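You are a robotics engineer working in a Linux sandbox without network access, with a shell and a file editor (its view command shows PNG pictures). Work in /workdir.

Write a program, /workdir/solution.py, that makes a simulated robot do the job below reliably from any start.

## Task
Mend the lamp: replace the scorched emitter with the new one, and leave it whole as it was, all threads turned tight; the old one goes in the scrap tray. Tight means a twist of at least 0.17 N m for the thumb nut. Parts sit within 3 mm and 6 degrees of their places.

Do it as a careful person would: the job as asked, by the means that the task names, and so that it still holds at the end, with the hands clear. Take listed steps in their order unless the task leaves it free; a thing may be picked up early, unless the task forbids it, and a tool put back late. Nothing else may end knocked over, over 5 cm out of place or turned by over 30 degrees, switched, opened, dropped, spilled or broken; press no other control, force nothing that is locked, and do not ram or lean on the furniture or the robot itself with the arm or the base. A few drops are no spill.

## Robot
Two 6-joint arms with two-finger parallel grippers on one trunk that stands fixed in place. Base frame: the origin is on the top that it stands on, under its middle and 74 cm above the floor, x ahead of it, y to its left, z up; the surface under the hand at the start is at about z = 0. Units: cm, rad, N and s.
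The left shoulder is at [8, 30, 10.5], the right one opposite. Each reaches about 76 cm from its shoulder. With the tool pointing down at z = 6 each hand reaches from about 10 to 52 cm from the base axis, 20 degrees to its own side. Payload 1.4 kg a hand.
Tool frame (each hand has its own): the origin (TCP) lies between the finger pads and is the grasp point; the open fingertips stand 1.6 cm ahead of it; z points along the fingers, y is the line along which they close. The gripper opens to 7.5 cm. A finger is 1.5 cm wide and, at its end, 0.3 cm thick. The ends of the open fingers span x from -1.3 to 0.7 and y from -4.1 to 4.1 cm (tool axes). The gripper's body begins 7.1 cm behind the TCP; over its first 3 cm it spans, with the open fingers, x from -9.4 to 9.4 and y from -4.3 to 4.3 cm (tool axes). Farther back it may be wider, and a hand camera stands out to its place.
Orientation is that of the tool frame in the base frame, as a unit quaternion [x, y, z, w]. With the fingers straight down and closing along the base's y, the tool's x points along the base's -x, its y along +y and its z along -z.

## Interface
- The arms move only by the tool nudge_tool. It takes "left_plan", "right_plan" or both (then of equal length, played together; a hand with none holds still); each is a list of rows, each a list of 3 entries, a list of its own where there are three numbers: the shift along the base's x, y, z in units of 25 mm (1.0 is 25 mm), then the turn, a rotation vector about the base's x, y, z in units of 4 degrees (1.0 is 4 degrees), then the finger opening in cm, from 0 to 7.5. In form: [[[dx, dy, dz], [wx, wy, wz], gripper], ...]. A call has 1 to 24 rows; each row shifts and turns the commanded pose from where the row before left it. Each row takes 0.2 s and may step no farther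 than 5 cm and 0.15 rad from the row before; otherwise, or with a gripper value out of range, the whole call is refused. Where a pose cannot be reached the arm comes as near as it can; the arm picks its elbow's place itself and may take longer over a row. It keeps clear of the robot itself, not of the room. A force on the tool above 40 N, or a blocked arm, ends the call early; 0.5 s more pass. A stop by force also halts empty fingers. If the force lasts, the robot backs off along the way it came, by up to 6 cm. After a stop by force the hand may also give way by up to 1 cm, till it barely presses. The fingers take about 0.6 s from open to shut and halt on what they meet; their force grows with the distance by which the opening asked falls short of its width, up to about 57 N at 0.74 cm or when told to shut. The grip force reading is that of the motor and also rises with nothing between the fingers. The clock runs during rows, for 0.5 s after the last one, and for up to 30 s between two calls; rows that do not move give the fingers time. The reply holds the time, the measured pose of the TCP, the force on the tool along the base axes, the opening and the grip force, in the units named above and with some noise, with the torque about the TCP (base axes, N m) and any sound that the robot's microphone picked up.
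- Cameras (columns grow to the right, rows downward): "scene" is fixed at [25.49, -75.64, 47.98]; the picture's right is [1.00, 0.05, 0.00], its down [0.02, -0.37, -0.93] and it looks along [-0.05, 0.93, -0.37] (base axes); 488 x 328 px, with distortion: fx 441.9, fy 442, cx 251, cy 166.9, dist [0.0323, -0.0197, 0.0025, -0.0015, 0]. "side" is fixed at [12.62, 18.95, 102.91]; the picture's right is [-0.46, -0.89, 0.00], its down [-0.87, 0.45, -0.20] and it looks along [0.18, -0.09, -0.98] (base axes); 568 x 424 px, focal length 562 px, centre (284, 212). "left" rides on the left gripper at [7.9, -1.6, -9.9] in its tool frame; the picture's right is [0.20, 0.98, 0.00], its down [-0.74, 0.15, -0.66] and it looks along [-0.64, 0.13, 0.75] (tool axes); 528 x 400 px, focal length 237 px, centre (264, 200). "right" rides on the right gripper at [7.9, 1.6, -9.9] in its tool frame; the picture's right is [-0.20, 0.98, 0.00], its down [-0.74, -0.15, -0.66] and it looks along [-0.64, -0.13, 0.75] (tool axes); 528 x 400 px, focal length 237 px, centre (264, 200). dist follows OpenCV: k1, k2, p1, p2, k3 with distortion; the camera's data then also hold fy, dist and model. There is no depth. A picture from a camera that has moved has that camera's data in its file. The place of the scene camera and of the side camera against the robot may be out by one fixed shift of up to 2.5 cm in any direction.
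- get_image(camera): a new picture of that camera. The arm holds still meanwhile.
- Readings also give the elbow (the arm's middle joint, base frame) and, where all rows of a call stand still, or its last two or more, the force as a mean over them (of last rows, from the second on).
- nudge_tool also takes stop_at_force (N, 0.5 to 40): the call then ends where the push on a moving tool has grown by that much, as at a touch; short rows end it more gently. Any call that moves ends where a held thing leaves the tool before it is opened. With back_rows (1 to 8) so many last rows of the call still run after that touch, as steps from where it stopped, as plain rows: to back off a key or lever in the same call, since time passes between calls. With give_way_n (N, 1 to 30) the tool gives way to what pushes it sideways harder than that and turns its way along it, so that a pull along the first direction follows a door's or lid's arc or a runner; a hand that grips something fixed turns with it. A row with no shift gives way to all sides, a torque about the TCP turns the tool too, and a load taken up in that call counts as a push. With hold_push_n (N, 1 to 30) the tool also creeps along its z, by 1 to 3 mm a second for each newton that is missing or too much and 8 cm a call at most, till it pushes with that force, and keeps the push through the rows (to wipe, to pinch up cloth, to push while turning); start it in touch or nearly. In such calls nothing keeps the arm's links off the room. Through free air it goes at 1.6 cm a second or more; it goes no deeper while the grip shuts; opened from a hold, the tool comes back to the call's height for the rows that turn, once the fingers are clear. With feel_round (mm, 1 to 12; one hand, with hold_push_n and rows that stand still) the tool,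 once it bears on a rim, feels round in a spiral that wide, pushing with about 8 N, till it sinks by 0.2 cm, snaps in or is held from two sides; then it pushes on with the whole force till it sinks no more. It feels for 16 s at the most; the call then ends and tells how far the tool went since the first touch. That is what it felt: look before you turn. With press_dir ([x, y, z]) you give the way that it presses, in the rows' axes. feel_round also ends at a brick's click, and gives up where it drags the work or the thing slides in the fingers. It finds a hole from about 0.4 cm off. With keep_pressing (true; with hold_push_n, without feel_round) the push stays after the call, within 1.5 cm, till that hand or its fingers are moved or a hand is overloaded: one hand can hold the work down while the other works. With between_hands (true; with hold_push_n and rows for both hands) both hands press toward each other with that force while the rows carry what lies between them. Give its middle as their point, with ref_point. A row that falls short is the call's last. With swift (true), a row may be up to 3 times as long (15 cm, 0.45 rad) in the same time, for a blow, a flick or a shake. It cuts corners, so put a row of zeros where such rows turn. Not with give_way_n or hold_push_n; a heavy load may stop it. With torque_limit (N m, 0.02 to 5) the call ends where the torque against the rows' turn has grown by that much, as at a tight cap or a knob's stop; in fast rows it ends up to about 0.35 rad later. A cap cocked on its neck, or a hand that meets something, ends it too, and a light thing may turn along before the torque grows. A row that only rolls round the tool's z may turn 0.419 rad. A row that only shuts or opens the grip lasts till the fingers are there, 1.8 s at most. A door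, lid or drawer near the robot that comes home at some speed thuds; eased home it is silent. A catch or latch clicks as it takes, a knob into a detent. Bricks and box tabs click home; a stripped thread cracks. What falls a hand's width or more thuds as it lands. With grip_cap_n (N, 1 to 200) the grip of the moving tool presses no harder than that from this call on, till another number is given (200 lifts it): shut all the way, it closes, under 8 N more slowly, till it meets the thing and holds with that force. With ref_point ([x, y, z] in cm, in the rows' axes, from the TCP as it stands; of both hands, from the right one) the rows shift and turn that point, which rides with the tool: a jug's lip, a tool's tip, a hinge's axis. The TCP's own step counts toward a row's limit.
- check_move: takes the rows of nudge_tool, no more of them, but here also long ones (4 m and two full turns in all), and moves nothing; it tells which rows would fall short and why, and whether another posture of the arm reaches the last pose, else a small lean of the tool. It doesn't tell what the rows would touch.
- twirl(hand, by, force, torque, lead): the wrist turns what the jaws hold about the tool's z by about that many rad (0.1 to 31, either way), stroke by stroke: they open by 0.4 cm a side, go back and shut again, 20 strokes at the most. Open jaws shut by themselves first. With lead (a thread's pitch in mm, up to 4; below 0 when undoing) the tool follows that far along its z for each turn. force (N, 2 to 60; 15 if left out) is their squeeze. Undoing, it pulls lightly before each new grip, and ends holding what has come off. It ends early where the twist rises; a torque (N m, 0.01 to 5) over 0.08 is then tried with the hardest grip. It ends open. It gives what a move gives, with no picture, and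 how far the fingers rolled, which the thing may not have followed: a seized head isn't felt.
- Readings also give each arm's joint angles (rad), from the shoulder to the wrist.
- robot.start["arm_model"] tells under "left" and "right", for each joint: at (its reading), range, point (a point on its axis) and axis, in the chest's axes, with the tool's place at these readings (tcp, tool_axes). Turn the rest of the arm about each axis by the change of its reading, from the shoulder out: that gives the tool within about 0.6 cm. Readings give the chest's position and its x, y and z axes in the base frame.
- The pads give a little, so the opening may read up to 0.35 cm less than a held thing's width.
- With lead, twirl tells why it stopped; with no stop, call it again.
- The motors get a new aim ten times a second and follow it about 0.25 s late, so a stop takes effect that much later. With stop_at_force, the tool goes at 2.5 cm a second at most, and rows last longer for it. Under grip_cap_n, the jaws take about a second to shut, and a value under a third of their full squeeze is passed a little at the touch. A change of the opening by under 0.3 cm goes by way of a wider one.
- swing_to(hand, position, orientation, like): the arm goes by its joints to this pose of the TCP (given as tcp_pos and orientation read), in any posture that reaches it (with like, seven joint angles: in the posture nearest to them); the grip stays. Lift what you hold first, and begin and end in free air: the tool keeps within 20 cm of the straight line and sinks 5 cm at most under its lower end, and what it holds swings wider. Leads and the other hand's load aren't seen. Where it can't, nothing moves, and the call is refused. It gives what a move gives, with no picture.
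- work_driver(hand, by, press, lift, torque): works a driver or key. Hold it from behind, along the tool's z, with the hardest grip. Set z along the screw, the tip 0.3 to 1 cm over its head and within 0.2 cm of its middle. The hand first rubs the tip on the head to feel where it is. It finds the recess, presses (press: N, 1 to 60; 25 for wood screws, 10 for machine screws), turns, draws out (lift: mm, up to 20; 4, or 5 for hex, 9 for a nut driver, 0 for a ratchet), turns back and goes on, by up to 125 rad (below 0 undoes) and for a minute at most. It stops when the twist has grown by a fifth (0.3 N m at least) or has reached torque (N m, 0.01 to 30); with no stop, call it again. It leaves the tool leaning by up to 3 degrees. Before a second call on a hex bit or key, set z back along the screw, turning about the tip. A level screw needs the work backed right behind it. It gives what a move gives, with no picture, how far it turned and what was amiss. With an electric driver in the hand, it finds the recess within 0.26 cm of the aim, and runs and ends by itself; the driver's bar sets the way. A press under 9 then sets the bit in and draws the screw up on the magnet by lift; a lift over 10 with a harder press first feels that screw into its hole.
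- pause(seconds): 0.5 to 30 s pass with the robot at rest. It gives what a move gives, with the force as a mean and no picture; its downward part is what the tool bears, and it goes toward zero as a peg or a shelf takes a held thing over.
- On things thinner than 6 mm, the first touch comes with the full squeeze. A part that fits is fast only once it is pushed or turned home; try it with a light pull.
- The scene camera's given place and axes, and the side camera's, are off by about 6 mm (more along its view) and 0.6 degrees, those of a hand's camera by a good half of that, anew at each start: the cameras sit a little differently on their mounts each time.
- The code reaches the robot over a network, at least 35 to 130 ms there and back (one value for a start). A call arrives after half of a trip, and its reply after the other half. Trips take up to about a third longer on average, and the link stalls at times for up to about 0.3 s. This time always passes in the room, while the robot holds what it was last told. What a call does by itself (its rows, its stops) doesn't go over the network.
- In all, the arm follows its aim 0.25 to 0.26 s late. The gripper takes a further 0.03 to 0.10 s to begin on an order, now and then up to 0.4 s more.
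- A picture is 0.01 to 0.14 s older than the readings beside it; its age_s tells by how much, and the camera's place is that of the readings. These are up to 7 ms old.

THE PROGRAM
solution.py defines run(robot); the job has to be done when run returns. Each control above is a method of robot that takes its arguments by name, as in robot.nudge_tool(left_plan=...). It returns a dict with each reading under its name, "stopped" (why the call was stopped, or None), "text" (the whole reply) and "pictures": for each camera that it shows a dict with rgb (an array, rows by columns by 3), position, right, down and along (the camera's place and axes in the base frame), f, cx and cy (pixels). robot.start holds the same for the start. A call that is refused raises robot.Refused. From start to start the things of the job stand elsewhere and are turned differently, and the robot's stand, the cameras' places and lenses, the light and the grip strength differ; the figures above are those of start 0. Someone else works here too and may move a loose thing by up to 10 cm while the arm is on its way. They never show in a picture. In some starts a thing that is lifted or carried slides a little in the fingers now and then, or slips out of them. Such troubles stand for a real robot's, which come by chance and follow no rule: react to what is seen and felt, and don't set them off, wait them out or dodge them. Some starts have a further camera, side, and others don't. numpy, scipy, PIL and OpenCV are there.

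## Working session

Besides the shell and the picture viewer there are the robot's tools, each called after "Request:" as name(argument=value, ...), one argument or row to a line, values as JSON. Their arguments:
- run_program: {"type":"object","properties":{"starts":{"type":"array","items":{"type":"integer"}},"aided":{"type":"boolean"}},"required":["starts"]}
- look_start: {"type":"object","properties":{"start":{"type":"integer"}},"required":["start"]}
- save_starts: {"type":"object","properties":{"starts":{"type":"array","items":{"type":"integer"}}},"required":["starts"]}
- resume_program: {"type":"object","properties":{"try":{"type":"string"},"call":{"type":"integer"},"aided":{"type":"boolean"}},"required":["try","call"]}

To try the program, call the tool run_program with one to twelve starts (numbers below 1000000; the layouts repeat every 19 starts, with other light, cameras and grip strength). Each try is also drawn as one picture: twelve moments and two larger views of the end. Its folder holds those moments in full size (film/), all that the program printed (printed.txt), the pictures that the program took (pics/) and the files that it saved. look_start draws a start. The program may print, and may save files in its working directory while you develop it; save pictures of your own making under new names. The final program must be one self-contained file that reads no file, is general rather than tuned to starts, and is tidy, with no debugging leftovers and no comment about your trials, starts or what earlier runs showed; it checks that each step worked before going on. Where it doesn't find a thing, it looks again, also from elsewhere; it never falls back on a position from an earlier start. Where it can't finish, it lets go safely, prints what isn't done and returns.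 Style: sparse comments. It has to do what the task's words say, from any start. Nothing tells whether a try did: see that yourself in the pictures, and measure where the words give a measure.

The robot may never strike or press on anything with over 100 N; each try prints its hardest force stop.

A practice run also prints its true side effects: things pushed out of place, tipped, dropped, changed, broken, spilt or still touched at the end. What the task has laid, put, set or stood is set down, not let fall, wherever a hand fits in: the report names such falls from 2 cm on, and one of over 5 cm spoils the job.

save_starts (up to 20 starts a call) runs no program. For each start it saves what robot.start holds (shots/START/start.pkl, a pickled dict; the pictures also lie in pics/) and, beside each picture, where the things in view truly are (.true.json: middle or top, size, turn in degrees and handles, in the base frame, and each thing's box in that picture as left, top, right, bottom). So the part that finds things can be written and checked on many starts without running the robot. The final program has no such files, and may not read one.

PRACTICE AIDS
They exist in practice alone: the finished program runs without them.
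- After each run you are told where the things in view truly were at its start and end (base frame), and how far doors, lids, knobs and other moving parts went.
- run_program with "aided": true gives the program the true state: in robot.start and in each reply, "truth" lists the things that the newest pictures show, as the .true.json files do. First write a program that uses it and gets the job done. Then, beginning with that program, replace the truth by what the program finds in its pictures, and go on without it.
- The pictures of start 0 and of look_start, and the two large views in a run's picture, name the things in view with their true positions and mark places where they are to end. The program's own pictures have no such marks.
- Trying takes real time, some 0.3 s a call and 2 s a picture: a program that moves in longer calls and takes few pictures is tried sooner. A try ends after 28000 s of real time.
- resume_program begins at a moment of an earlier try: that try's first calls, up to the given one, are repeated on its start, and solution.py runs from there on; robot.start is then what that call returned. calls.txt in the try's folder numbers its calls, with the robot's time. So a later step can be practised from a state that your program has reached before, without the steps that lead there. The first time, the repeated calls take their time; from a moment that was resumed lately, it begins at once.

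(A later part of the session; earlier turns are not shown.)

```bash
cd /workdir && cat src/b_vision.py src/c_models.py src/c_view.py
```

```text
# ---------------------------------------------------------------- edge models

BLURS = (2.5, 1.4, 0.8, 0.55)
TABLE, OPAQUE, RED, WARM, GREY, PALE, DARK, BLACK, CLEAR = range(9)
DIRECTIONS = unit(np.array([p for p in itertools.product(range(-3, 4), repeat=3) if np.abs(p).max() == 3], np.float32))


class Model:
    """Edges, round outlines, coloured specks and the solids that may hide them."""

    def __init__(self):
        self.edges = np.zeros((0, 7))  # point, tangent, weight
        self.rounds = np.zeros((0, 8))  # point on the axis, axis, signed radius, weight
        self.specks = np.zeros((0, 4))  # point, colour
        self.blanks = np.zeros((0, 3))  # points amid plain faces
        self.solids, self.aspects = [], {}

    def outline(self):
        return np.vstack([solid.points for solid in self.solids])

    def middle(self):
        return (self.outline.min(axis=0) + self.outline.max(axis=0)) / 2

    def radius(self):
        return norm(self.outline - self.middle).max()

    def colour(self):
        return np.bincount(self.specks[:, 3].astype(int)).argmax()

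    def line(self, a, b, n, weight=1.0):
        a, b = np.array(a, float), np.array(b, float)
        points = a + ((np.arange(n) + 0.7) / (n + 0.4))[:, None] * (b - a)
        self.edges = np.vstack([self.edges, np.c_[points, np.tile(np.r_[unit(b - a), weight], (n, 1))]])
        return self

    def rectangle(self, hx, hy, z, nx, ny, weight=1.0):
        for s in (-1, 1):
            self.line((-hx, s * hy, z), (hx, s * hy, z), nx, weight)
            self.line((s * hx, -hy, z), (s * hx, hy, z), ny, weight)
        return self

    def uprights(self, hx, hy, z0, z1, n, weight=1.0):
        for x, y in itertools.product((-hx, hx), (-hy, hy)):
            self.line((x, y, z0), (x, y, z1), n, weight)
        return self

    def circle(self, x, y, z, radius, n, weight=1.0):
        a = np.arange(n) * 2 * np.pi / n
        c, s, one = np.cos(a), np.sin(a), np.ones(n)
        self.edges = np.vstack([self.edges, np.c_[x + radius * c, y + radius * s, z * one, -s, c, 0 * one, weight * one]])
        return self

    def block(self, hx, hy, z0, z1):
        self.solids.append(Solid(corners((-hx, -hy, z0), (hx, hy, z1))))
        return self

    def rod(self, a, b, radius, n, weight=1.0):
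        a, b = np.array(a, float), np.array(b, float)
        axis = unit(b - a)
        points = a + ((np.arange(n) + 0.5) / max(n, 1))[:, None] * (b - a)
        for r in (-radius, radius):
            self.rounds = np.vstack([self.rounds, np.c_[points, np.tile(np.r_[axis, r, weight], (n, 1))]])
        u = unit(np.cross(axis, X))
        ring = radius * np.array([rot(axis * k * np.pi / 8) @ u for k in range(16)])
        self.solids.append(Solid(np.vstack([a + ring, b + ring])))
        return self

    def painted(self, colour_at):
        points = np.vstack([solid.skin(self.radius / 8) for solid in self.solids])
        colours = np.broadcast_to(colour_at(*points.T), len(points))
        self.specks = np.c_[points, colours][colours != CLEAR]
        return self

    def plain(self, xs, ys, z, where=lambda x, y: True):
        self.blanks = np.vstack([self.blanks, [(x, y, z) for x in xs for y in ys if where(x, y)]])
        return self

    def plus(self, other, T):
        both = Model()
        for kind in ('edges', 'rounds'):
            rows = getattr(other, kind).copy()
            rows[:, :3], rows[:, 3:6] = apply(T, rows[:, :3]), rows[:, 3:6] @ T[:3, :3].T
            setattr(both, kind, np.vstack([getattr(self, kind), rows]))
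        both.specks = np.vstack([self.specks, np.c_[apply(T, other.specks[:, :3]), other.specks[:, 3]]])
        both.solids = self.solids + [Solid(apply(T, s.points)) for s in other.solids]
        return both

    def samples(self, eye):
        centre, axis, radius = self.rounds[:, :3], self.rounds[:, 3:6], self.rounds[:, 6:7]
        sight = eye - centre
        sight -= axis * (sight * axis).sum(axis=1, keepdims=True)
        sine = np.clip(abs(radius) / (norm(sight)[:, None] + 1e-9), 0, 0.9)
        rim = centre + abs(radius) * sine * unit(sight) + radius * np.sqrt(1 - sine ** 2) * np.cross(axis, unit(sight))
        return np.vstack([self.edges, np.c_[rim, axis, self.rounds[:, 7]]])

    def hides(self, eye, points, margin=-0.004):
        return np.any([np.zeros(len(points), bool)] + [solid.hides(eye, points, margin) for solid in self.solids], axis=0)

    def aspect(self, key):
        """Some of the edges and specks that show toward one of the DIRECTIONS."""
        if key not in self.aspects:
            eye = self.middle + 20 * DIRECTIONS[key]
            shown = [rows[~self.hides(eye, rows[:, :3])].astype(np.float32) for rows in (self.samples(eye), self.specks)]
            weight = np.cumsum(shown[0][:, 6])
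            self.aspects[key] = (shown[0][np.searchsorted(weight, np.linspace(0, weight[-1], 80, endpoint=False))],
                                 shown[1][np.linspace(0, len(shown[1]) - 1, 48).astype(int)])
        return self.aspects[key]

    def shown(self, places):
        """Edges and specks for each of many poses in a camera's frame."""
        eyes = -(places[:, None, :3, 3] @ places[:, :3, :3])[:, 0] - self.middle
        keys, which = np.unique((eyes @ DIRECTIONS.T).argmax(axis=1), return_inverse=True)
        return [np.array(rows)[which] for rows in zip(*map(self.aspect, keys))]


class Fit:
    def __init__(self, T, score=0.0, support=0.0, count=0, cov=np.eye(6)):
        self.T, self.score, self.support, self.count, self.cov = T, score, support, count, cov


class Picture:
    """A camera picture. Poses given to it are in the camera's frame: x right, y down, z along."""

    def __init__(self, data):
        self.rgb = np.asarray(data['rgb'], np.float32)
        self.f, self.centre = float(data['f']), np.array([data['cx'], data['cy']]) - 0.5
        if data.get('dist') is not None:
            K = np.array([[self.f, 0, self.centre[0]], [0, self.f, self.centre[1]], [0, 0, 1]])
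            self.rgb = cv2.undistort(self.rgb, K, np.asarray(data['dist'], float))
        axes = np.array([data['right'], data['down'], data['along']], float).T
        self.told = pose(data['position'], Rotation.from_matrix(axes).as_matrix())
        self.size = np.array(self.rgb.shape[1::-1])
        soft = cv2.GaussianBlur(self.rgb, (0, 0), 0.7)
        self.gx, self.gy = (cv2.Scharr(soft, -1, dx, 1 - dx, scale=1 / 32) for dx in (1, 0))
        self.blind = np.zeros(self.rgb.shape[:2], np.uint8)
        self.rough = [2 * cv2.GaussianBlur(g, (0, 0), 1.3) for g in (self.gx, self.gy)]

    def project(self, points):
        return self.f * points[..., :2] / np.maximum(points[..., 2:], 0.2) + self.centre

    def pixels(self, points):
        at = np.clip(self.project(points) + 0.5, 0, self.size - 1).astype(int)
        return at[..., 1], at[..., 0]

    def rays(self, pixels):
        pixels = np.asarray(pixels, float)
        return np.concatenate([(pixels - self.centre) / self.f, np.ones(pixels.shape[:-1] + (1,))], axis=-1)

    def shadow(self, hulls, margin):
        """The pixels that these convex bodies cover."""
        mask = np.zeros(self.rgb.shape[:2], np.uint8)
        for hull in hulls:
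            if hull[:, 2].min() > 0:
                cv2.fillConvexPoly(mask, cv2.convexHull(self.project(hull).round().astype(np.int32)), 1)
        return cv2.dilate(mask, disc(margin))

    def open_to_view(self, points, others=()):
        uv = self.project(points)
        inside = (points[:, 2] > 1) & (uv > 2).all(axis=1) & (uv < self.size - 3).all(axis=1)
        for other, place in others:
            back = inv(place)
            inside &= ~other.hides(back[:3, 3], apply(back, points), 0.08)
        return inside & (self.blind[self.pixels(points)] == 0)

    def visible(self, model, T, others=()):
        eye = inv(T)[:3, 3]
        rows = model.samples(eye)
        points = apply(T, rows[:, :3])
        return rows, self.open_to_view(points, others) & ~model.hides(eye, rows[:, :3])

    def normals(self, rows, T):
        uv = self.project(apply(T, rows[:, :3]))
        along = unit(self.project(apply(T, rows[:, :3] + 0.01 * rows[:, 3:6])) - uv)
        return uv, along[:, ::-1] * (1, -1)

    def strength(self, uv, normal, offsets):
        """How strong an edge that runs across each normal is, at these offsets along it."""
        along = normal[:, ::-1] * (-1, 1)
        gx = gy = 0
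        for aside in (-1.0, 0.0, 1.0):
            at = ((uv + aside * along)[:, None] + offsets[None, :, None] * normal[:, None]).astype(np.float32)
            gx = gx + cv2.remap(self.gx, at, None, cv2.INTER_CUBIC) / 3
            gy = gy + cv2.remap(self.gy, at, None, cv2.INTER_CUBIC) / 3
        nx, ny = normal[:, 0, None, None], normal[:, 1, None, None]
        return norm(gx * nx + gy * ny), norm(gy * nx - gx * ny)

    def crossings(self, uv, normal, reach):
        """Offsets and merits of the best few edges near each sample."""
        offsets = np.arange(-reach, reach + 0.01, 0.5)
        across, askew = self.strength(uv, normal, offsets)
        before, here, after = across[:, :-2], across[:, 1:-1], across[:, 2:]
        merit = edge_merit(here, askew[:, 1:-1]) * ((here > before) & (here >= after))
        where = offsets[1:-1] + 0.25 * (after - before) / np.maximum(2 * here - before - after, 1e-6) * (merit > 0)
        best = np.argsort(-merit, axis=1)[:, :4]
        return np.take_along_axis(where, best, 1), np.take_along_axis(merit, best, 1)

    def jacobian(self, rows, T, normal):
        points = apply(T, rows[:, :3])
        depth = points[:, 2:]
        slope = np.c_[normal, -(normal * points[:, :2]).sum(axis=1, keepdims=True) / depth] * self.f / depth
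        slope = slope @ T[:3, :3]
        return np.c_[slope, np.cross(rows[:, :3], slope)]

    def scores(self, rows, places):
        """A rough match of edge samples for each of many poses, good to about two pixels."""
        turned = places[:, :3, :3].transpose(0, 2, 1)
        points = rows[..., :3] @ turned + places[:, None, :3, 3]
        uv = self.project(points)
        along = unit(self.project(points + 0.01 * rows[..., 3:6] @ turned) - uv).astype(np.float32)
        gx, gy = (cv2.remap(g, uv.astype(np.float32), None, cv2.INTER_LINEAR) for g in self.rough)
        tx, ty = along[..., :1], along[..., 1:]
        return edge_merit(norm(gx * ty - gy * tx), norm(gx * tx + gy * ty)).mean(axis=1)

    def refine(self, model, T, prior, stiffness, others=(), blurs=BLURS):
        return refine([(self, model, others)], T, prior, stiffness, blurs)

    def shifts(self, model, T, reach, others=(), count=3):
        """The model's best places within so many pixels, as poses."""
        rows, keep = self.visible(model, T, others)
        rows = rows[keep][::1 + keep.sum() // 300]
        if len(rows) < 8:
            return [T]
        uv, normal = self.normals(rows, T)
        span = int(1.5 * reach) + 1
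        merit = edge_merit(*self.strength(uv, normal, np.arange(-span, span + 1.0))) * rows[:, 6:]
        grid = np.stack(np.meshgrid(*[np.arange(-reach, reach + 1)] * 2), axis=-1)
        score = merit[np.arange(len(rows)), (grid @ normal.T).round().astype(int) + span].sum(axis=-1).astype(np.float32)
        score = score - cv2.GaussianBlur(score, (0, 0), 3)
        peaks = np.argwhere(score == cv2.dilate(score, np.ones((5, 5), np.uint8)))
        peaks = sorted(peaks, key=lambda p: -score[tuple(p)])[:count]
        middle = apply(T, rows[:, :3].mean(axis=0))
        moved = [unit(self.rays(self.project(middle) + grid[tuple(p)])) * norm(middle) for p in peaks]
        return [pose(m - middle) @ T for m in moved]

    def locate(self, model, prior, stiffness, others=(), reach=12, count=3):
        starts = [prior] + self.shifts(model, prior, reach, others, count)
        return max((self.refine(model, T, prior, stiffness, others) for T in starts), key=lambda fit: fit.score)


def refine(sights, T, prior, stiffness, blurs=BLURS):
    """Pulls models onto the edges of their pictures; stiffness is the inverse covariance about the prior pose."""
    for blur in blurs:
        found = []
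        for picture, model, others in sights:
            rows, keep = picture.visible(model, T, others)
            if keep.sum() >= 8:
                start, normal = picture.normals(rows[keep], T)
                found.append((picture, rows[keep], start, normal, *picture.crossings(start, normal, np.ceil(2 + 2 * blur))))
        if not found:
            return Fit(T)
        for _ in range(4):
            away = twist_of(inv(prior) @ T)
            H, pull, hits = stiffness.copy(), -stiffness @ away, []
            for picture, rows, start, normal, where, merit in found:
                miss = where - ((picture.project(apply(T, rows[:, :3])) - start) * normal).sum(axis=1, keepdims=True)
                belief = merit * np.exp(-0.5 * (miss / blur) ** 2)
                share = belief / (belief.sum(axis=1, keepdims=True) + 0.15) * rows[:, 6:] / blur ** 2
                J = picture.jacobian(rows, T, normal)
                H += J.T @ (J * share.sum(axis=1, keepdims=True))
                pull += J.T @ (share * miss).sum(axis=1)
                hits.append((merit * np.exp(-0.5 * (miss / 0.7) ** 2)).max(axis=1))
            T = T @ step(np.linalg.solve(H, pull))
    hits, rows = np.concatenate(hits), np.vstack([sight[1] for sight in found])
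    weights, points = rows[:, 6], apply(T, rows[:, :3])
    # Samples on one line of sight, as on a face seen edge-on, count only once in the score.
    sphere = unit(points) * norm(points).mean()
    crowding = np.maximum(np.exp(-cdist(sphere, sphere, 'sqeuclidean') / 0.04) @ weights / 1.5, 1)
    score = (hits - 0.3) @ (weights / crowding) - 0.25 * away @ stiffness @ away
    return Fit(T, score, np.average(hits, weights=weights), weights.sum(), np.linalg.inv(H))


def edge_merit(across, askew):
    clean = np.maximum(across - 1.2 * askew - 1.0, 0)
    return clean / (clean + 3.0)


def disc(size):
    return cv2.getStructuringElement(cv2.MORPH_ELLIPSE, (size, size))


def springs(shift, turn):
    return np.diag(1 / np.r_[np.broadcast_to(shift, 3), np.broadcast_to(turn, 3)] ** 2)


# ---------------------------------------------------------------- shapes of the gripper

FINGER_FRONT = ((0.63, 0.281, 1.45), (0.64, 0.752, -1.2), (0.665, 0.929, -1.7), (0.665, 1.603, -3.3), (0.673, 2.225, -4.8))
FINGER_BACK = ((-0.764, 0.017, 1.202), (-1.864, 0.026, -0.023), (-3.464, 0.135, -1.823), (-5.064, 0.239, -3.61))
# Cuts through a finger: z, x from, x to, y from, y to.
FINGER_CUTS = ((1.6, -0.45, 0.62, 0.0, 0.27), (-1.3, -3.0, 0.68, 0.08, 0.78), (-4.0, -5.5, 0.75, 0.2, 1.9),
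               (-5.2, -10.0, 0.8, 0.25, 2.4), (-7.1, -10.0, 0.85, 0.3, 2.7))
TIP = 1.6


def finger_edges(gap, side):
    model = Model()
    for s in (-1, 1):
        def at(x, y, z):
            return x, s * (y + gap / 2), z
        for a, b, n in zip(FINGER_FRONT, FINGER_FRONT[1:], (20, 4, 14, 14)):
            model.line(at(*a), at(*b), n)
        if gap / 2 + 1.65 * s * side > 1:
            for a, b in zip(FINGER_BACK, FINGER_BACK[1:]):
                model.line(at(*a), at(*b), 10)
        model.line(at(0.56, 0.08, 1.57), at(0.56, 0.2, 1.57), 3, 3.0)
        model.line(at(0.56, -0.022, 1.0), at(0.87, 0.277, -5.6), 20, 0.3)
    model.line((0.612, side * (gap / 2 - 3.1), -6.382), (0.612, side * (gap / 2 - 1.8), -6.382), 12)
    return model.line((0.649, -side * (gap / 2 + 0.8), -6.19), (0.649, -side * (gap / 2 + 2.3), -6.19), 12)


def finger_hulls(gap):
    cuts = [corners((x0, y0 + gap / 2, z), (x1, y1 + gap / 2, z))[::2] for z, x0, x1, y0, y1 in FINGER_CUTS]
    return [np.vstack(pair) * (1, s, 1) for s in (-1, 1) for pair in zip(cuts, cuts[1:])]


PALM, WRIST = corners((-10, -4.4, -11), (0.9, 4.4, -6.3)), corners((-13, -3.5, -19), (9.6, 3.5, -9.8))
FINGER_SKIN = np.vstack([np.vstack([hull, Solid(hull).skin(0.7 - 0.15 * hull[0, 2])]) for hull in finger_hulls(0.01)])
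MOTOR_SWEEP = [(*((-4.4, 0) - 9.5 * toward(angle)), -13.5) for angle in np.linspace(-2.2, 2.2, 13)]
HAND_SKIN = np.vstack([PALM, WRIST, MOTOR_SWEEP, Solid(PALM).skin(1.8), Solid(WRIST).skin(2.4)])


def gripper_points(gap):
    return np.vstack([FINGER_SKIN + gap / 2 * np.sign(FINGER_SKIN) * Y, HAND_SKIN])


def find_mount(shots, told, side):
    """The tool's pose in the hand camera's frame, from the fingers' outlines at known openings."""
    sights = [(picture, finger_edges(gap, side), ()) for picture, gap in shots]
    tries = told @ np.array([pose(d) for d in itertools.product(np.arange(-1.2, 1.21, 0.15), repeat=3)])
    scores = np.concatenate([sum(picture.scores(model.edges[::2], some) for picture, model, _ in sights)
                             for some in np.array_split(tries, 10)])
    about_lens = np.eye(6)
    about_lens[:3, 3:] = -np.cross(inv(told)[:3, 3], np.eye(3)).T
    stiffness = about_lens.T @ springs(0.1, 0.002) @ about_lens
    return max((refine(sights, tries[i], told, stiffness) for i in np.argsort(-scores)[:3]), key=lambda fit: fit.support)


# ---------------------------------------------------------------- shapes of the lamp

STUD_Y, STUD_TOP, PIN, PIN_TOP = 3.4, 7.9, np.array([-1.305, 1.5]), 5.6
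SINK_TOP, FRAME_FOOT, NUT_FOOT = 5.0, 6.2, 7.2
LABEL = corners((-2.85, -3.2, 4.0), (-2.8, 3.2, 5.0))


def body_model():
    model = Model().rectangle(3.97, 7.47, 0.75, 24, 36).block(3.97, 7.47, 0, 0.75)
    for x, y in itertools.product((-3.01, 3.01), (-6.61, 6.61)):
        model.circle(x, y, 1.04, 0.437, 10).circle(x, y, 1.04, 0.145, 6)
    model.rectangle(2.8, 4.79, 4.99, 16, 24).uprights(2.8, 4.79, 0.75, 4.99, 8).block(2.8, 4.79, 0.75, 4.99)
    for s in (-1, 1):
        model.line((-2.8, s * 4.79, 0.75), (2.8, s * 4.79, 0.75), 16).line((-2.83, s * 3.11, 4.06), (-2.83, s * 3.11, 4.96), 3)
        model.rod((0, s * STUD_Y, SINK_TOP), (0, s * STUD_Y, 7.75), 0.294, 12).circle(0, s * STUD_Y, 7.88, 0.211, 12)
        model.rod((*s * PIN, SINK_TOP), (*s * PIN, PIN_TOP), 0.19, 0)
    return model.line((-2.83, -3.11, 4.06), (-2.83, 3.11, 4.06), 14).rod((0, -4.79, 2.5), (0, -6.5, 2.5), 0.58, 6)


def emitter_model():
    model = Model().rectangle(1.8, 2.0, 1.2, 14, 14).rectangle(1.8, 2.0, 0.01, 14, 14).block(1.8, 2.0, 0.01, 1.2)
    model.uprights(1.8, 2.0, 0, 1.2, 4).rectangle(1.212, 1.212, 1.247, 10, 10)
    for x, y in itertools.product(0.562 * np.arange(-1.5, 2), repeat=2):
        model.circle(x, y, 1.25, 0.209, 8, 0.3)
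    for s, z in itertools.product((-1, 1), (0.01, 1.2)):
        model.circle(*s * PIN, z, 0.242, 14)
    return model.plain(*[np.linspace(-1, 1, 9)] * 2, 0)


def frame_model():
    model = Model().rectangle(2.19, 4.595, 1.0, 16, 30).rectangle(2.19, 4.595, 0.02, 16, 30).block(2.19, 4.595, 0.02, 1.0)
    for z in (0.02, 1.0):
        model.circle(0, 0, z, 1.54, 36).circle(0, STUD_Y, z, 0.385, 14).circle(0, -STUD_Y, z, 0.385, 14)
        model.plain((-1.6, -1, 1, 1.6), np.linspace(-4, 4, 17), z, lambda x, y: abs(y) > 1.8)
    return model.uprights(2.19, 4.595, 0, 1.0, 3)


def nut_model():
    model = Model().circle(0, 0, 1.507, 1.164, 36).circle(0, 0, 0.486, 1.234, 36).circle(0, 0, 1.5, 0.313, 16)
    model.circle(0, 0, 0.42, 0.7, 24).circle(0, 0, 0.03, 0.68, 24).circle(0, 0, 0.03, 0.33, 16)
    model.plain(*[np.linspace(-0.9, 0.9, 19)] * 2, 1.5, lambda x, y: 0.5 < np.hypot(x, y) < 0.9)
    return model.rod((0, 0, 0.03), (0, 0, 0.49), 0.68, 2).rod((0, 0, 0.49), (0, 0, 1.45), 1.23, 4)


def tray_model():
    model = Model().rectangle(4.95, 6.47, 2.86, 24, 30).rectangle(4.81, 6.23, 0.0, 24, 30).block(4.8, 6.22, 0, 0.4)
    for axis, s in itertools.product((0, 1), (-1, 1)):
        wall = np.vstack([corners((-4.81, -6.23, 0), (4.81, 6.23, 0)), corners((-4.95, -6.47, 2.86), (4.95, 6.47, 2.86))])
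        wall[wall[:, axis] * s < 0, axis] = s * (4.6, 6.1)[axis]
        model.solids.append(Solid(wall))
    return model


def on_chip(x, y, z):
    return (z > 1.19) & (abs(x) < 1.21) & (abs(y) < 1.21)


BODY = body_model().painted(lambda x, y, z: OPAQUE)
NEW_EMITTER = emitter_model().painted(lambda x, y, z: np.where(on_chip(x, y, z), PALE, WARM))
OLD_EMITTER = emitter_model().painted(lambda x, y, z: np.where(on_chip(x, y, z), DARK, WARM))
EMITTERS = NEW_EMITTER, OLD_EMITTER
FRAME = frame_model().painted(lambda x, y, z: np.where(np.hypot(x, y) < 1.6, CLEAR, GREY))
NUT = nut_model().painted(lambda x, y, z: np.where(np.hypot(x, y) < 0.35, CLEAR, WARM))
TRAY = tray_model().painted(lambda x, y, z: RED)
LAMP = BODY.plus(FRAME, flat(0, 0, FRAME_FOOT)).plus(NUT, flat(0, STUD_Y, NUT_FOOT)).plus(NUT, flat(0, -STUD_Y, NUT_FOOT))


# ---------------------------------------------------------------- finding things in a hand camera's picture

def colour_masks(rgb, fingers):
    """The camera's colour cast is taken out roughly by the grey fingers, then by the teal table."""
    r, g, b = np.log(cv2.GaussianBlur(rgb, (0, 0), 1.0) + 6).transpose(2, 0, 1)
    u, v, light = r - g, b - g, np.exp(g)
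    u, v = u - np.median(u[fingers]) - 0.07, v - np.median(v[fingers]) - 0.04
    teal = (u < -0.22) & (abs(v) < 0.25) & (light > 45)
    if teal.mean() > 0.05:
        u, v = u - np.median(u[teal]) - 0.44, v - np.median(v[teal])
    table = (u < -0.22) & (abs(v) < 0.17) & (light > 40)
    red = (u > 0.45) & (v > -0.35 * u)
    # Brass that mirrors the table looks green.
    warm = ((u - v > 0.3) & (v < -0.15) | (v < -0.28)) & ~red
    grey = ~table & ~red & ~warm & (light > 45)
    warm |= (light > 150) & (cv2.morphologyEx(warm.astype(np.uint8), cv2.MORPH_CLOSE, disc(7)) > 0)
    return np.array([table, ~table, red, warm, grey, grey & (light > 60), ~table & ~red & (light < 110), light < 40])


class View(Picture):
    """A hand camera's picture, taken at the joint readings q. world is the base's pose in the camera's frame."""

    def __init__(self, data, mount, gap, q, tool):
        super().__init__(data)
        self.shot, self.world = (data, gap, q), mount @ inv(tool)
        self.blind = self.shadow([apply(mount, hull) for hull in finger_hulls(gap) + [PALM]], 5)
        self.blind[[0, -1]] = self.blind[:, [0, -1]] = 1
        self.colours = colour_masks(self.rgb, self.blind > 0) & (self.blind == 0)
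        self.moot = self.blind > 0
        for gradient in self.rough:
            gradient[self.blind > 0] = 0

    def likeness(self, model, T, others=()):
        """The share of the model's open specks that have their colour, and the share of its near side that is open."""
        specks = model.specks[~model.hides(inv(T)[:3, 3], model.specks[:, :3])]
        points = apply(T, specks[:, :3])
        keep = self.open_to_view(points, others)
        at = self.pixels(points[keep])
        matches = np.maximum(self.colours[(specks[keep, 3].astype(int),) + at], 0.4 * (self.moot | self.colours[BLACK])[at])
        return matches.sum() / max(keep.sum(), 1), keep.mean()

    def clutter(self, model, T, others=()):
        """The share of the model's plain faces in which the picture has edges."""
        points = apply(T, model.blanks[~model.hides(inv(T)[:3, 3], model.blanks)])
        rows, keep = self.visible(model, T)
        apart = (cdist(self.project(points), self.project(apply(T, rows[keep, :3]))) > 2.5).all(axis=1)
        at = self.pixels(points[apart & self.open_to_view(points, others)])
        edges = np.hypot(norm(self.gx[at]), norm(self.gy[at])) > 0.06 * (norm(self.rgb[at]) + 30)
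        return edges.sum() / (len(edges) + 5)

    def spill(self, model, T):
        """The share of a band round the model that has its colour too."""
        band = self.shadow([apply(T, model.outline)], 17) > self.shadow([apply(T, model.outline)], 7)
        return (self.colours[model.colour] & band).sum() / (band.sum() + 1)

    def rate(self, model, places, edges=True):
        ratings = []
        for part in np.array_split(places, 1 + len(places) // 800):
            rows, specks = model.shown(part)
            at = self.pixels(specks[..., :3] @ part[:, :3, :3].transpose(0, 2, 1) + part[:, None, :3, 3])
            rating = self.colours[(specks[..., 3].astype(int),) + at].mean(axis=1) + 0.6 * self.moot[at].mean(axis=1)
            ratings.append(rating + self.scores(rows, part) if edges else rating)
        return np.concatenate(ratings)

    def climb(self, model, middles, free, count=192):
        """From many guesses at the pose of the model's middle in the base frame to its few best poses in the camera's."""
        if not len(middles):
            return []

        def placed(guesses):
            return (self.world @ guesses @ pose(-model.middle)).astype(np.float32)

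        def best(guesses, ratings, n):
            # Neighbours of a better guess come later, so that several places stay in the running.
            guesses, crowd, ranks = guesses[np.argsort(-ratings)[:40 * n]], collections.Counter(), []
            for i, cell in enumerate(map(tuple, np.c_[guesses[:, :3, 3] / model.radius, guesses[:, :3, 2]].round())):
                crowd[cell] += 1
                ranks.append((i + n / 2) * crowd[cell])
            return guesses[np.argsort(ranks)[:n]]
        middles = best(middles, self.rate(model, placed(middles), edges=False), count)
        spread = np.r_[[0.25 + 0.05 * model.radius] * 3, [0.16] * 3] * free
        for _ in range(8):
            n = len(middles)
            nudges = RANDOM.normal(size=(n, 8 + 12 * count // n, 6)) * spread
            nudges[:, 0] = 0
            turns = Rotation.from_rotvec(nudges[..., 3:].reshape(-1, 3)).as_matrix().reshape(n, -1, 3, 3)
            young = poses(middles[:, None, :3, 3] + nudges[..., :3], turns @ middles[:, None, :3, :3])
            ratings = self.rate(model, placed(young)).reshape(n, -1)
            middles = young.reshape(n, -1, 4, 4)[np.arange(n), ratings.argmax(axis=1)]
            middles, spread = best(middles, ratings.max(axis=1), max(8, int(0.6 * n))), 0.75 * spread
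        return [pose(T[:3, 3], Rotation.from_matrix(T[:3, :3]).as_matrix()) for T in placed(middles)]


def lying(model, ground, ups, turns=24):
    """Poses of the model's middle for all these points of the ground, upward axes and turns."""
    guesses = []
    for up in ups:
        tipped = Rotation.align_vectors([Z, X], [up, np.cross(up, np.roll(up, 1))])[0].as_matrix()
        turned = np.array([rot(2 * np.pi * k / turns * Z) @ tipped for k in range(turns)])
        guesses.append(poses(ground[:, None] + ((model.middle - model.outline) @ up).max() * Z, turned))
    return np.concatenate(guesses)
```

```bash
cd /workdir && cat src/e_bench.py src/f_hand.py
```

```text
# ---------------------------------------------------------------- what is known of the bench

MAP_CORNER, MAP_SHAPE = np.array([-15, -90]), (100, 180)
CELLS = grid(*(MAP_CORNER[i] + np.arange(MAP_SHAPE[i]) for i in (0, 1)))
TRUNK_RADIUS, FOOT_RADIUS, FOOT_HEIGHT, ARM_RADIUS = 6.0, 5.0, 16.0, 13.0
LEVEL, LOOSE = np.array([1, 1, 0.3, 0, 0, 1]), np.ones(6)


class Thing:
    def __init__(self, name, model, ups=(Z,)):
        self.name, self.model, self.ups = name, model, ups
        self.pose = self.grip = None
        self.lost, self.mounted, self.settled = True, False, False
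        self.mirages, self.fumbles = [], []

    def middle(self):
        return apply(self.pose, self.model.middle)

    def span(self):
        heights = apply(self.pose, self.model.outline)[:, 2]
        return heights.min(), heights.max()

    def twins(self, T):
        """The other poses that it may have with much the same outline."""
        turns = [np.pi * X] if self.model is NUT else [np.pi / 2 * Z, np.pi * X, np.pi * unit(X + Y)] if self.model in EMITTERS else []
        waist = self.model.solids[-1].points.mean(axis=0)
        return [T @ pose(waist, rot(turn)) @ pose(-waist) for turn in turns if turn[2] or not self.settled]


def level_springs(T):
    to_base = np.kron(np.eye(2), T[:3, :3])
    return to_base.T @ springs((0.5, 0.5, 0.25), (0.005, 0.005, 0.2)) @ to_base


class Bench:
    """The things of the job, and a map of where the table is bare."""

    def __init__(self):
        self.lamp, self.tray, self.frame = Thing('lamp', BODY), Thing('scrap tray', TRAY), Thing('window frame', FRAME, (Z, X, Y))
        self.old = Thing('scorched emitter', OLD_EMITTER, (Z, -Z, X, Y))
        self.new = Thing('new emitter', NEW_EMITTER, (Z, -Z, X, Y))
        self.nuts = [Thing('thumb nut', NUT, (Z, -Z, X, rot(39 * DEG * Y) @ Z)) for _ in range(2)]
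        self.tray.settled = self.new.settled = True
        self.things = [self.lamp, self.tray, self.frame, self.old, self.new] + self.nuts
        self.seen, self.bare = np.zeros((2,) + MAP_SHAPE, bool)
        self.fences = np.zeros(MAP_SHAPE)
        self.fence((0, 0), TRUNK_RADIUS)
        self.chart()

    def known(self, *but):
        return [thing for thing in self.things if not thing.lost and thing not in but]

    def others(self, view, *but):
        return [(thing.model, view.world @ thing.pose) for thing in self.known(*but)]

    def chart(self, view=None):
        """Whatever is neither bare table nor a known thing is taken to stand the taller the wider it is."""
        if view:
            points = apply(view.world, CELLS)
            inside = (points[:, 2] > 1) & (abs(view.project(points) - view.centre) < view.size / 2 - 3).all(axis=1)
            table = cv2.erode(view.colours[TABLE].astype(np.uint8), np.ones((3, 3), np.uint8))
            self.seen |= inside.reshape(MAP_SHAPE)
            self.bare |= (inside & (table[view.pixels(points)] > 0) & (norm(points) < 65)).reshape(MAP_SHAPE)
        explained = self.bare.ravel().copy()
        for thing in self.known():
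            explained |= self.distance(CELLS + thing.span()[0] * Z, [thing]) < 2.5
        self.depth = cv2.distanceTransform((~explained).reshape(MAP_SHAPE).astype(np.uint8), cv2.DIST_L2, 5).clip(0, 50)
        self.heights = np.maximum(np.where(self.depth > 0, 4 + 2 * (self.depth - 1) * self.seen, 0), self.fences)

    def mark_leaflet(self):
        """What is wide and stands beyond the lamp slopes up from its near edge, and may overhang at its sides."""
        beyond = (CELLS[:, 0] > self.lamp.middle()[0] + 4).reshape(MAP_SHAPE)
        wide = (cv2.dilate(self.depth, disc(15)) > 5) & (self.depth > 0) & beyond
        behind = np.maximum.accumulate(wide, axis=0).cumsum(axis=0)
        self.fences = np.maximum(self.fences, cv2.dilate(2.0 * (behind + (behind > 0)), np.ones((1, 9), np.uint8)))
        self.chart()

    def fence(self, place, radius, height=100):
        self.fences[(norm(CELLS[:, :2] - place) < radius).reshape(MAP_SHAPE)] = height

    @staticmethod
    def cells(points):
        return tuple(np.clip(points[:, :2] - MAP_CORNER + 0.5, 0, np.array(MAP_SHAPE) - 1).astype(int).T)

    @staticmethod
    def distance(points, things):
        least = np.full(len(points), 99.0)
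        for thing in things:
            local = apply(inv(thing.pose), points)
            near = norm(local - thing.model.middle) < thing.model.radius + 10
            for solid in thing.model.solids:
                least[near] = np.minimum(least[near], solid.distance(local[near]))
        return least

    def clearance(self, points, *but):
        return np.minimum(points[:, 2] - self.heights[self.cells(points)], self.distance(points, self.known(*but)))

    def ground(self, points, *but):
        """The height of the level face under each point."""
        height = np.zeros(len(points))
        for thing in self.known(*but):
            for solid in thing.model.solids:
                top = apply(thing.pose, solid.points)[:, 2].max()
                over = solid.distance(apply(inv(thing.pose), points * (1, 1, 0) + (top - 0.2) * Z)) < 0
                height = np.where(over & (points[:, 2] > top), np.maximum(height, top), height)
        return height

    def resting(self, thing, T):
        """The pose near T in which the thing lies flat on what is under it, if there is one."""
        model, middle = thing.model, apply(T, thing.model.middle)
        up = max(np.vstack([np.eye(3), -np.eye(3), thing.ups]) @ T[:3, :3].T, key=lambda axis: axis[2])
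        T = pose(middle, rot(swing(up, Z)) @ T[:3, :3]) @ pose(-model.middle)
        drop = apply(T, model.outline)[:, 2].min() - self.ground(middle[None], thing)[0]
        propped = self.distance(apply(T, model.specks[:, :3]), self.known(thing)).min() < 0.6
        return raised(T, -drop) if angle_between(up, Z) < (0.02 + 0.2 / model.radius if propped else 0.35) and -1.5 < drop < 0.9 else None

    def judge(self, thing, view, fit, others, bar=1.12):
        """The fit's score if edges and colours both bear it out, else 0."""
        likeness, shown = view.likeness(thing.model, fit.T, others)
        good = fit.support > 0.32 and likeness > 0.45 and fit.support + likeness > bar and shown > 0.35
        LOG('judge', thing.name, good, round(fit.support, 2), round(likeness, 2), round(shown, 2), round(view.clutter(thing.model, fit.T, others), 2), round(view.spill(thing.model, fit.T), 2), round(fit.score), (inv(view.world) @ fit.T)[:3, 3], round(tilt_of(inv(view.world) @ fit.T) / DEG))
        if not good:
            return 0
        return max(1, fit.score + 60 * (likeness - view.spill(thing.model, fit.T)) - 50 * view.clutter(thing.model, fit.T, others))

    def possible(self, thing, T):
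        """Whether the thing neither floats nor sticks in another."""
        skin = apply(T, thing.model.specks[:, :3])
        inside = (self.distance(skin, self.known(thing, self.tray)) < -0.25) | (skin[:, 2] < -1.3)
        return inside.mean() < 0.07 and min(skin[:, 2].min(), self.distance(skin, self.known(thing)).min()) < 1.3

    @staticmethod
    def amid_table(thing, view, T, others):
        """Whether bare table shows round the thing, as it doesn't round a printed one."""
        ring = [rot(k * np.pi / 12 * Z) @ X * (thing.model.radius + 1.2) for k in range(24)]
        points = apply(view.world, apply(T, thing.model.middle) * (1, 1, 0) + ring)
        points = points[view.open_to_view(points, others + [(thing.model, view.world @ T)])]
        return view.colours[TABLE][view.pixels(points)].sum() >= 0.5 * len(points) - 2

    def settle(self, thing, view, fit, others):
        """The fit and the pose that it stands for, laid flat where that is likely."""
        for first in (True, False):
            if thing.pose is not None:
                spin = yaw_of(inv(fit.T) @ view.world @ thing.pose)
                fit.T = fit.T @ flat(0, 0, 0, spin if thing.model is NUT else np.pi * round(spin / np.pi))
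            T, middle = inv(view.world) @ fit.T, thing.model.middle
            if thing.model is NUT and abs(T[2, 2]) < 0.94:
                T = T @ flat(0, 0, 0, np.arctan2(T[2, 1], T[2, 0]))
                fit.T = view.world @ T
            rest = self.resting(thing, T)
            if rest is None:
                return fit, T
            if first:
                start = pose(apply(T, middle) - apply(rest, middle)) @ rest
                fit = view.refine(thing.model, view.world @ start, view.world @ rest, level_springs(rest), others)
        return fit, rest

    def adopt(self, thing, view, fits, bar=1.12):
        """Takes the best of these fits for the thing's pose and returns it. The first has a head start."""
        others, rated = self.others(view, thing), []
        for i, fit in enumerate(fits):
            if fit.support > 0.25:
                fit, T = self.settle(thing, view, fit, others)
                fit.score = self.judge(thing, view, fit, others, bar)
                doubted = fit.support < 0.55 and any(norm(apply(T, thing.model.middle) - place) < 1.5 for place in thing.mirages)
                if fit.score > 0 and not doubted and self.possible(thing, T) and self.amid_table(thing, view, T, others):
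                    fit.score += 8 * (tilt_of(T) < 0.01 and thing.model is not NUT)
                    rated.append((fit.score + 4 * (i == 0), fit, T))
        if not rated:
            return None
        _, fit, thing.pose = max(rated, key=lambda one: one[0])
        thing.lost = False
        return fit

    def track(self, thing, view, loose=False, twins=False):
        """Finds the thing near its last pose, or near that pose's twins."""
        model, others = thing.model, self.others(view, thing)
        priors = [level_springs(thing.pose), springs(0.3, 0.12 / model.radius)][:2 if loose and not thing.settled else 1]
        fit = max((view.locate(model, view.world @ thing.pose, prior, others, 20) for prior in priors), key=lambda one: one.score)
        rivals = [view.refine(model, T, T, springs(0.3, 0.03), others) for T in thing.twins(fit.T) if twins]
        return self.adopt(thing, view, [fit] + rivals, 1.0)

    def weigh(self, thing, guesses, views):
        """Takes the guess at the thing's pose that the views together bear out best. Returns its fits in them."""
        trials = []
        for guess in guesses:
            trials.append([])
            for view in views:
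                thing.pose = guess
                fit = self.track(thing, view, loose=True)
                trials[-1] += [(fit, thing.pose)] if fit else []
        best = max(trials, key=lambda trial: sum(max(fit.score - 35, 1) for fit, _ in trial))
        thing.pose = max(best, key=lambda pair: pair[0].score, default=(None, guesses[0]))[1]
        return [fit for fit, _ in best]

    def sift(self, thing, view):
        """Wipes the colours of the other known things, and of all that is too wide to be a part, such as the leaflet."""
        points = apply(view.world, CELLS)
        wide = view.open_to_view(points, self.others(view, thing)) & (view.colours[GREY] | view.colours[WARM])[view.pixels(points)]
        wide = wide.reshape(MAP_SHAPE).astype(np.uint8)
        for operation, size in ((cv2.MORPH_CLOSE, 3), (cv2.MORPH_OPEN, 9), (cv2.MORPH_DILATE, 5)):
            wide = cv2.morphologyEx(wide, operation, disc(size))
        wide[self.bare] = 0
        camera = inv(view.world)
        rays = view.rays(np.indices(view.size).T).reshape(-1, 3) @ camera[:3, :3].T
        wide = wide[self.cells(camera[:3, 3] - rays * camera[2, 3] / np.minimum(rays[:, 2:], -0.01))]
        view.colours[OPAQUE:] &= wide.reshape(view.blind.shape) == 0

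        def cover(other, outline, margin=9):
            return view.shadow([apply(view.world @ other.pose, outline)], margin) > 0
        colour, (plate, sink) = thing.model.colour, (solid.points for solid in BODY.solids[:2])
        covers = [cover(self.lamp, plate) & ~cover(self.lamp, sink, 1) if colour == GREY else cover(self.lamp, LABEL)]
        covers += [cover(other, other.model.outline) for other in self.known(thing) if other.model.colour == colour]
        view.moot |= view.colours[colour] & np.any(covers, axis=0)
        view.colours &= ~view.moot

    def spot(self, thing, view):
        """Searches the whole picture for the thing lying flat and, if it has fallen, askew near other things."""
        self.sift(thing, view)
        model, others = thing.model, self.others(view, thing)
        spacing = 0.3 + 0.1 * model.radius
        ground = grid(np.arange(0, 56, spacing), np.arange(-70, 70, spacing))
        ground = ground[((self.depth < model.radius + 1.5) & (self.fences < 5))[self.cells(ground)]]
        near = self.distance(ground, self.known(thing)) < model.radius
        ground[:, 2] = self.ground(ground + 20 * Z, thing)
        apart = cv2.distanceTransform((~view.colours[model.colour]).astype(np.uint8), cv2.DIST_L2, 3)

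        def plausible(middles):
            points = apply(view.world, middles)
            good = apart[view.pixels(points)] * points[:, 2] < 0.6 * model.radius * view.f
            good[good] = view.open_to_view(points[good], others)
            return good
        guesses = lying(model, ground[plausible(ground + 2 * model.middle)], [Z] if thing.grip is None else thing.ups)
        fits = [view.refine(model, T, T, level_springs(inv(view.world) @ T), others) for T in view.climb(model, guesses, LEVEL, 200)]
        if not thing.settled:
            middles = RANDOM.choice(ground[near], 300000) + RANDOM.uniform(0.3, 1 + model.radius, (300000, 1)) * Z
            middles = middles[plausible(middles)]
            middles = np.repeat(middles, 1 + min(20, 100000 // (1 + len(middles))), axis=0)
            guesses = poses(middles, Rotation.random(len(middles) + 1, RANDOM).as_matrix()[1:])
            fits += [view.refine(model, T, T, springs(0.3, 0.1), others) for T in view.climb(model, guesses, LOOSE, 400)]
        return self.adopt(thing, view, fits)


# ---------------------------------------------------------------- a hand that sees

class Hand(Arm):
    """The joint readings are off by a bias, which pictures of things of known pose reveal."""

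    def __init__(self, robot, name, bench):
        super().__init__(robot, name)
        self.bench, self.held = bench, None
        self.told_mount, self.finger_shots = self.mount, []
        self.usual_bias = np.zeros(6)
        self.study_fingers(robot.start['pictures'][name])

    def study_fingers(self, data):
        self.finger_shots.append((Picture(data), self.gap))
        self.mount = find_mount(self.finger_shots, self.told_mount, self.side).T

    def send(self, commands, opening=None, **options):
        reply = super().send(commands, opening, **options)
        if self.held:
            part, part.pose = self.held, self.tool() @ inv(self.held.grip)
            if self.gap < self.opening + 0.2 or 'left the tool' in (reply['stopped'] or ''):
                self.held, part.lost = None, True
                raise Trouble(f'the {part.name} slipped out')
        if reply['stopped']:
            raise Trouble(reply['stopped'])
        return reply

    def look(self, study=False):
        data = self.robot.get_image(camera=self.name)['pictures'][self.name]
        if study:
            self.study_fingers(data)
        self.bias = self.usual_bias
        view = View(data, self.mount, self.gap, self.q, self.tool())
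        if self.held:
            self.check_grip(view)
        return view

    def hold(self, part, grip):
        """grip is the tool's pose in the part's frame. A nut, being round, is taken to face as the hand does."""
        self.held, part.grip = part, flat(0, 0, 0, -heading_of(grip)) @ grip if part.model is NUT else grip
        part.pose, part.mounted, part.settled = self.tool() @ inv(part.grip), False, False
        part.mirages, part.fumbles = [], []

    def check_grip(self, view):
        """Measures where the held part sits in the fingers."""
        part, prior = self.held, self.mount @ inv(self.held.grip)
        others = self.bench.others(view, part)
        fit = view.locate(part.model, prior, springs(0.3, 0.04), others)
        if fit.support < 0.55 or not self.bench.judge(part, view, fit, others):
            slides = RANDOM.normal(size=(4000, 6)) * (0.6, 0.1, 0.6, 0.04, 0.4, 0.04)
            middle = inv(part.grip) @ pose(part.model.middle)
            guesses = self.tool() @ poses(middle[:3, 3] + slides[:, :3], Rotation.from_rotvec(slides[:, 3:]).as_matrix() @ middle[:3, :3])
            fits = [view.refine(part.model, T, T, springs(0.3, 0.04), others) for T in view.climb(part.model, guesses, LOOSE / 2)]
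            fit = max([fit] + fits, key=lambda one: one.score + 60 * view.likeness(part.model, one.T, others)[0])
        if part.model is NUT and view.clutter(NUT, fit.T, others) > 0.3:
            rival = view.locate(NUT, part.twins(prior)[0], springs(0.3, 0.04), others)
            fit = max(fit, rival, key=lambda one: self.bench.judge(part, view, one, others))
        self.hold(part, inv(fit.T) @ self.mount)

    def anchor(self, T):
        """Takes the bias under which the tool has the pose T."""
        q = self.solve(T, self.q)
        if q is not None:
            self.bias = self.bias + q - self.q
        if self.held:
            self.held.pose = self.tool() @ inv(self.held.grip)

    def look_at_lamp(self):
        bench, view = self.bench, self.look()
        model, mounted = BODY, [thing for thing in bench.known() if thing.mounted]
        for thing in mounted:
            model = model.plus(thing.model, inv(bench.lamp.pose) @ thing.pose)
        fit = view.locate(model, view.world @ bench.lamp.pose, springs(0.15, (0.002, 0.002, 0.004)),
                          bench.others(view, bench.lamp, *mounted))
        LOG('lamp', round(fit.support, 2), round(fit.count), twist_of(inv(view.world @ bench.lamp.pose) @ fit.T) / (1, 1, 1, DEG, DEG, DEG))
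        if fit.support < 0.4:
            raise Trouble('the lamp is out of sight')
        self.anchor(bench.lamp.pose @ inv(fit.T) @ self.mount)
        view.world = self.mount @ inv(self.tool())
        return view

    def calibrate(self, sightings, lamp):
        """Fits the bias and the lamp's pose to (joint readings, fit of the lamp) pairs."""
        floor = np.linalg.inv(springs(0.04, 0.003))
        weights = [np.linalg.cholesky(np.linalg.inv(4 * fit.cov + floor)).T for _, fit in sightings]

        def misses(x):
            return np.concatenate([x[:6] / 0.05] + [
                weight @ twist_of(inv(fit.T) @ self.mount @ inv(self.forward(q + x[:6])) @ flat(x[6], x[7], 0, x[8]))
                for (q, fit), weight in zip(sightings, weights)])
        x = least_squares(misses, np.r_[self.usual_bias, lamp[:2, 3], yaw_of(lamp)], loss='soft_l1', x_scale='jac').x
        self.bias = self.usual_bias = x[:6]
        LOG('calibrate', x[:6] / DEG, x[6:], abs(misses(x)[6:]).reshape(-1, 6).max(axis=1))
        return flat(x[6], x[7], 0, x[8])

    def post(self, inward, radius, height, lean=0.0):
        bearing = -self.side * inward
        return downward((*(self.foot + radius * toward(bearing)), height), bearing, lean)

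    def facing(self, place, turn, back, height, lean=0.0):
        heading = self.bearing(place) + turn
        return downward((*(place[:2] - back * toward(heading)), height), heading, lean)

    def reaches(self, *places):
        return all(self.room(self.solve(T)) > 0.06 for T in places)

    def slack(self, T, opening, *but):
        """By how much the gripper clears everything, less an allowance that grows from the fingertips back."""
        points = gripper_points(opening)
        return (self.bench.clearance(apply(T, points), *but) - np.minimum(0.12 + 0.1 * (TIP - points[:, 2]), 0.6)).min()

    def eased(self, T):
        """T turned as far as the wrist's range calls for, or None."""
        S = T
        for _ in range(8):
            q = self.solve(S)
            if q is None or norm(twist_of(inv(T) @ S)) > 0.32:
                break
            if self.room(q) > 0.02:
                return S
            S = pose(T[:3, 3], self.forward(np.clip(q, *(self.limits + (0.05, -0.05)).T) + self.bias)[:3, :3])
        return None

    def route(self, stops, opening):
        """Poses through the stops, each raised as far as it takes to pass over things, or None."""
        points = gripper_points(max(opening, self.gap))
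        if self.held:
            points = np.vstack([points, apply(inv(self.held.grip), np.vstack([self.held.model.outline, self.held.model.specks[::3, :3]]))])
        line = stops[:1] + [T for A, B in zip(stops, stops[1:]) for T in self.between(A, B, 2.5)]
        heights = []
        for T in line:
            lifts = (lift for lift in np.arange(0, 16, 0.4) if self.bench.clearance(apply(raised(T, lift), points), self.held).min() > 1.6)
            heights.append(T[2, 3] + next(lifts, 99))
        path = [self.eased(raised(T, max(heights[max(i - 1, 0):i + 2]) - T[2, 3])) for i, T in enumerate(line)]
        return None if any(T is None for T in path) else path

    def way_to(self, goal, opening):
        start = self.tool()
        detours = [[]]
        for radius, ends in itertools.product((None, 22, 30), ([goal], [start], [start, goal])):
            detours.append([self.post(-self.side * self.bearing(T[:3, 3]), radius or norm(T[:2, 3] - self.foot), 12) for T in ends])
        detours += [[self.post(inward, 28, 12)] for inward in (0.5, 0)]
        return next(filter(None, (self.route([start, *stops, goal], opening) for stops in detours)), None)

    def travel(self, goal, opening=None):
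        path = self.way_to(goal, opening or 0)
        if not path:
            raise Trouble('there is no clear way')
        self.move(*path, goal, opening=opening)

    def look_from(self, goal):
        """A view from the goal or from as near above it as is free, or None."""
        opening = None if self.held else 7.5
        path = self.way_to(goal, opening or 0)
        if not path:
            return None
        self.move(*path, opening=opening)
        return self.look()

    def park(self):
        self.move(self.post(-0.45, 22, 15))
```

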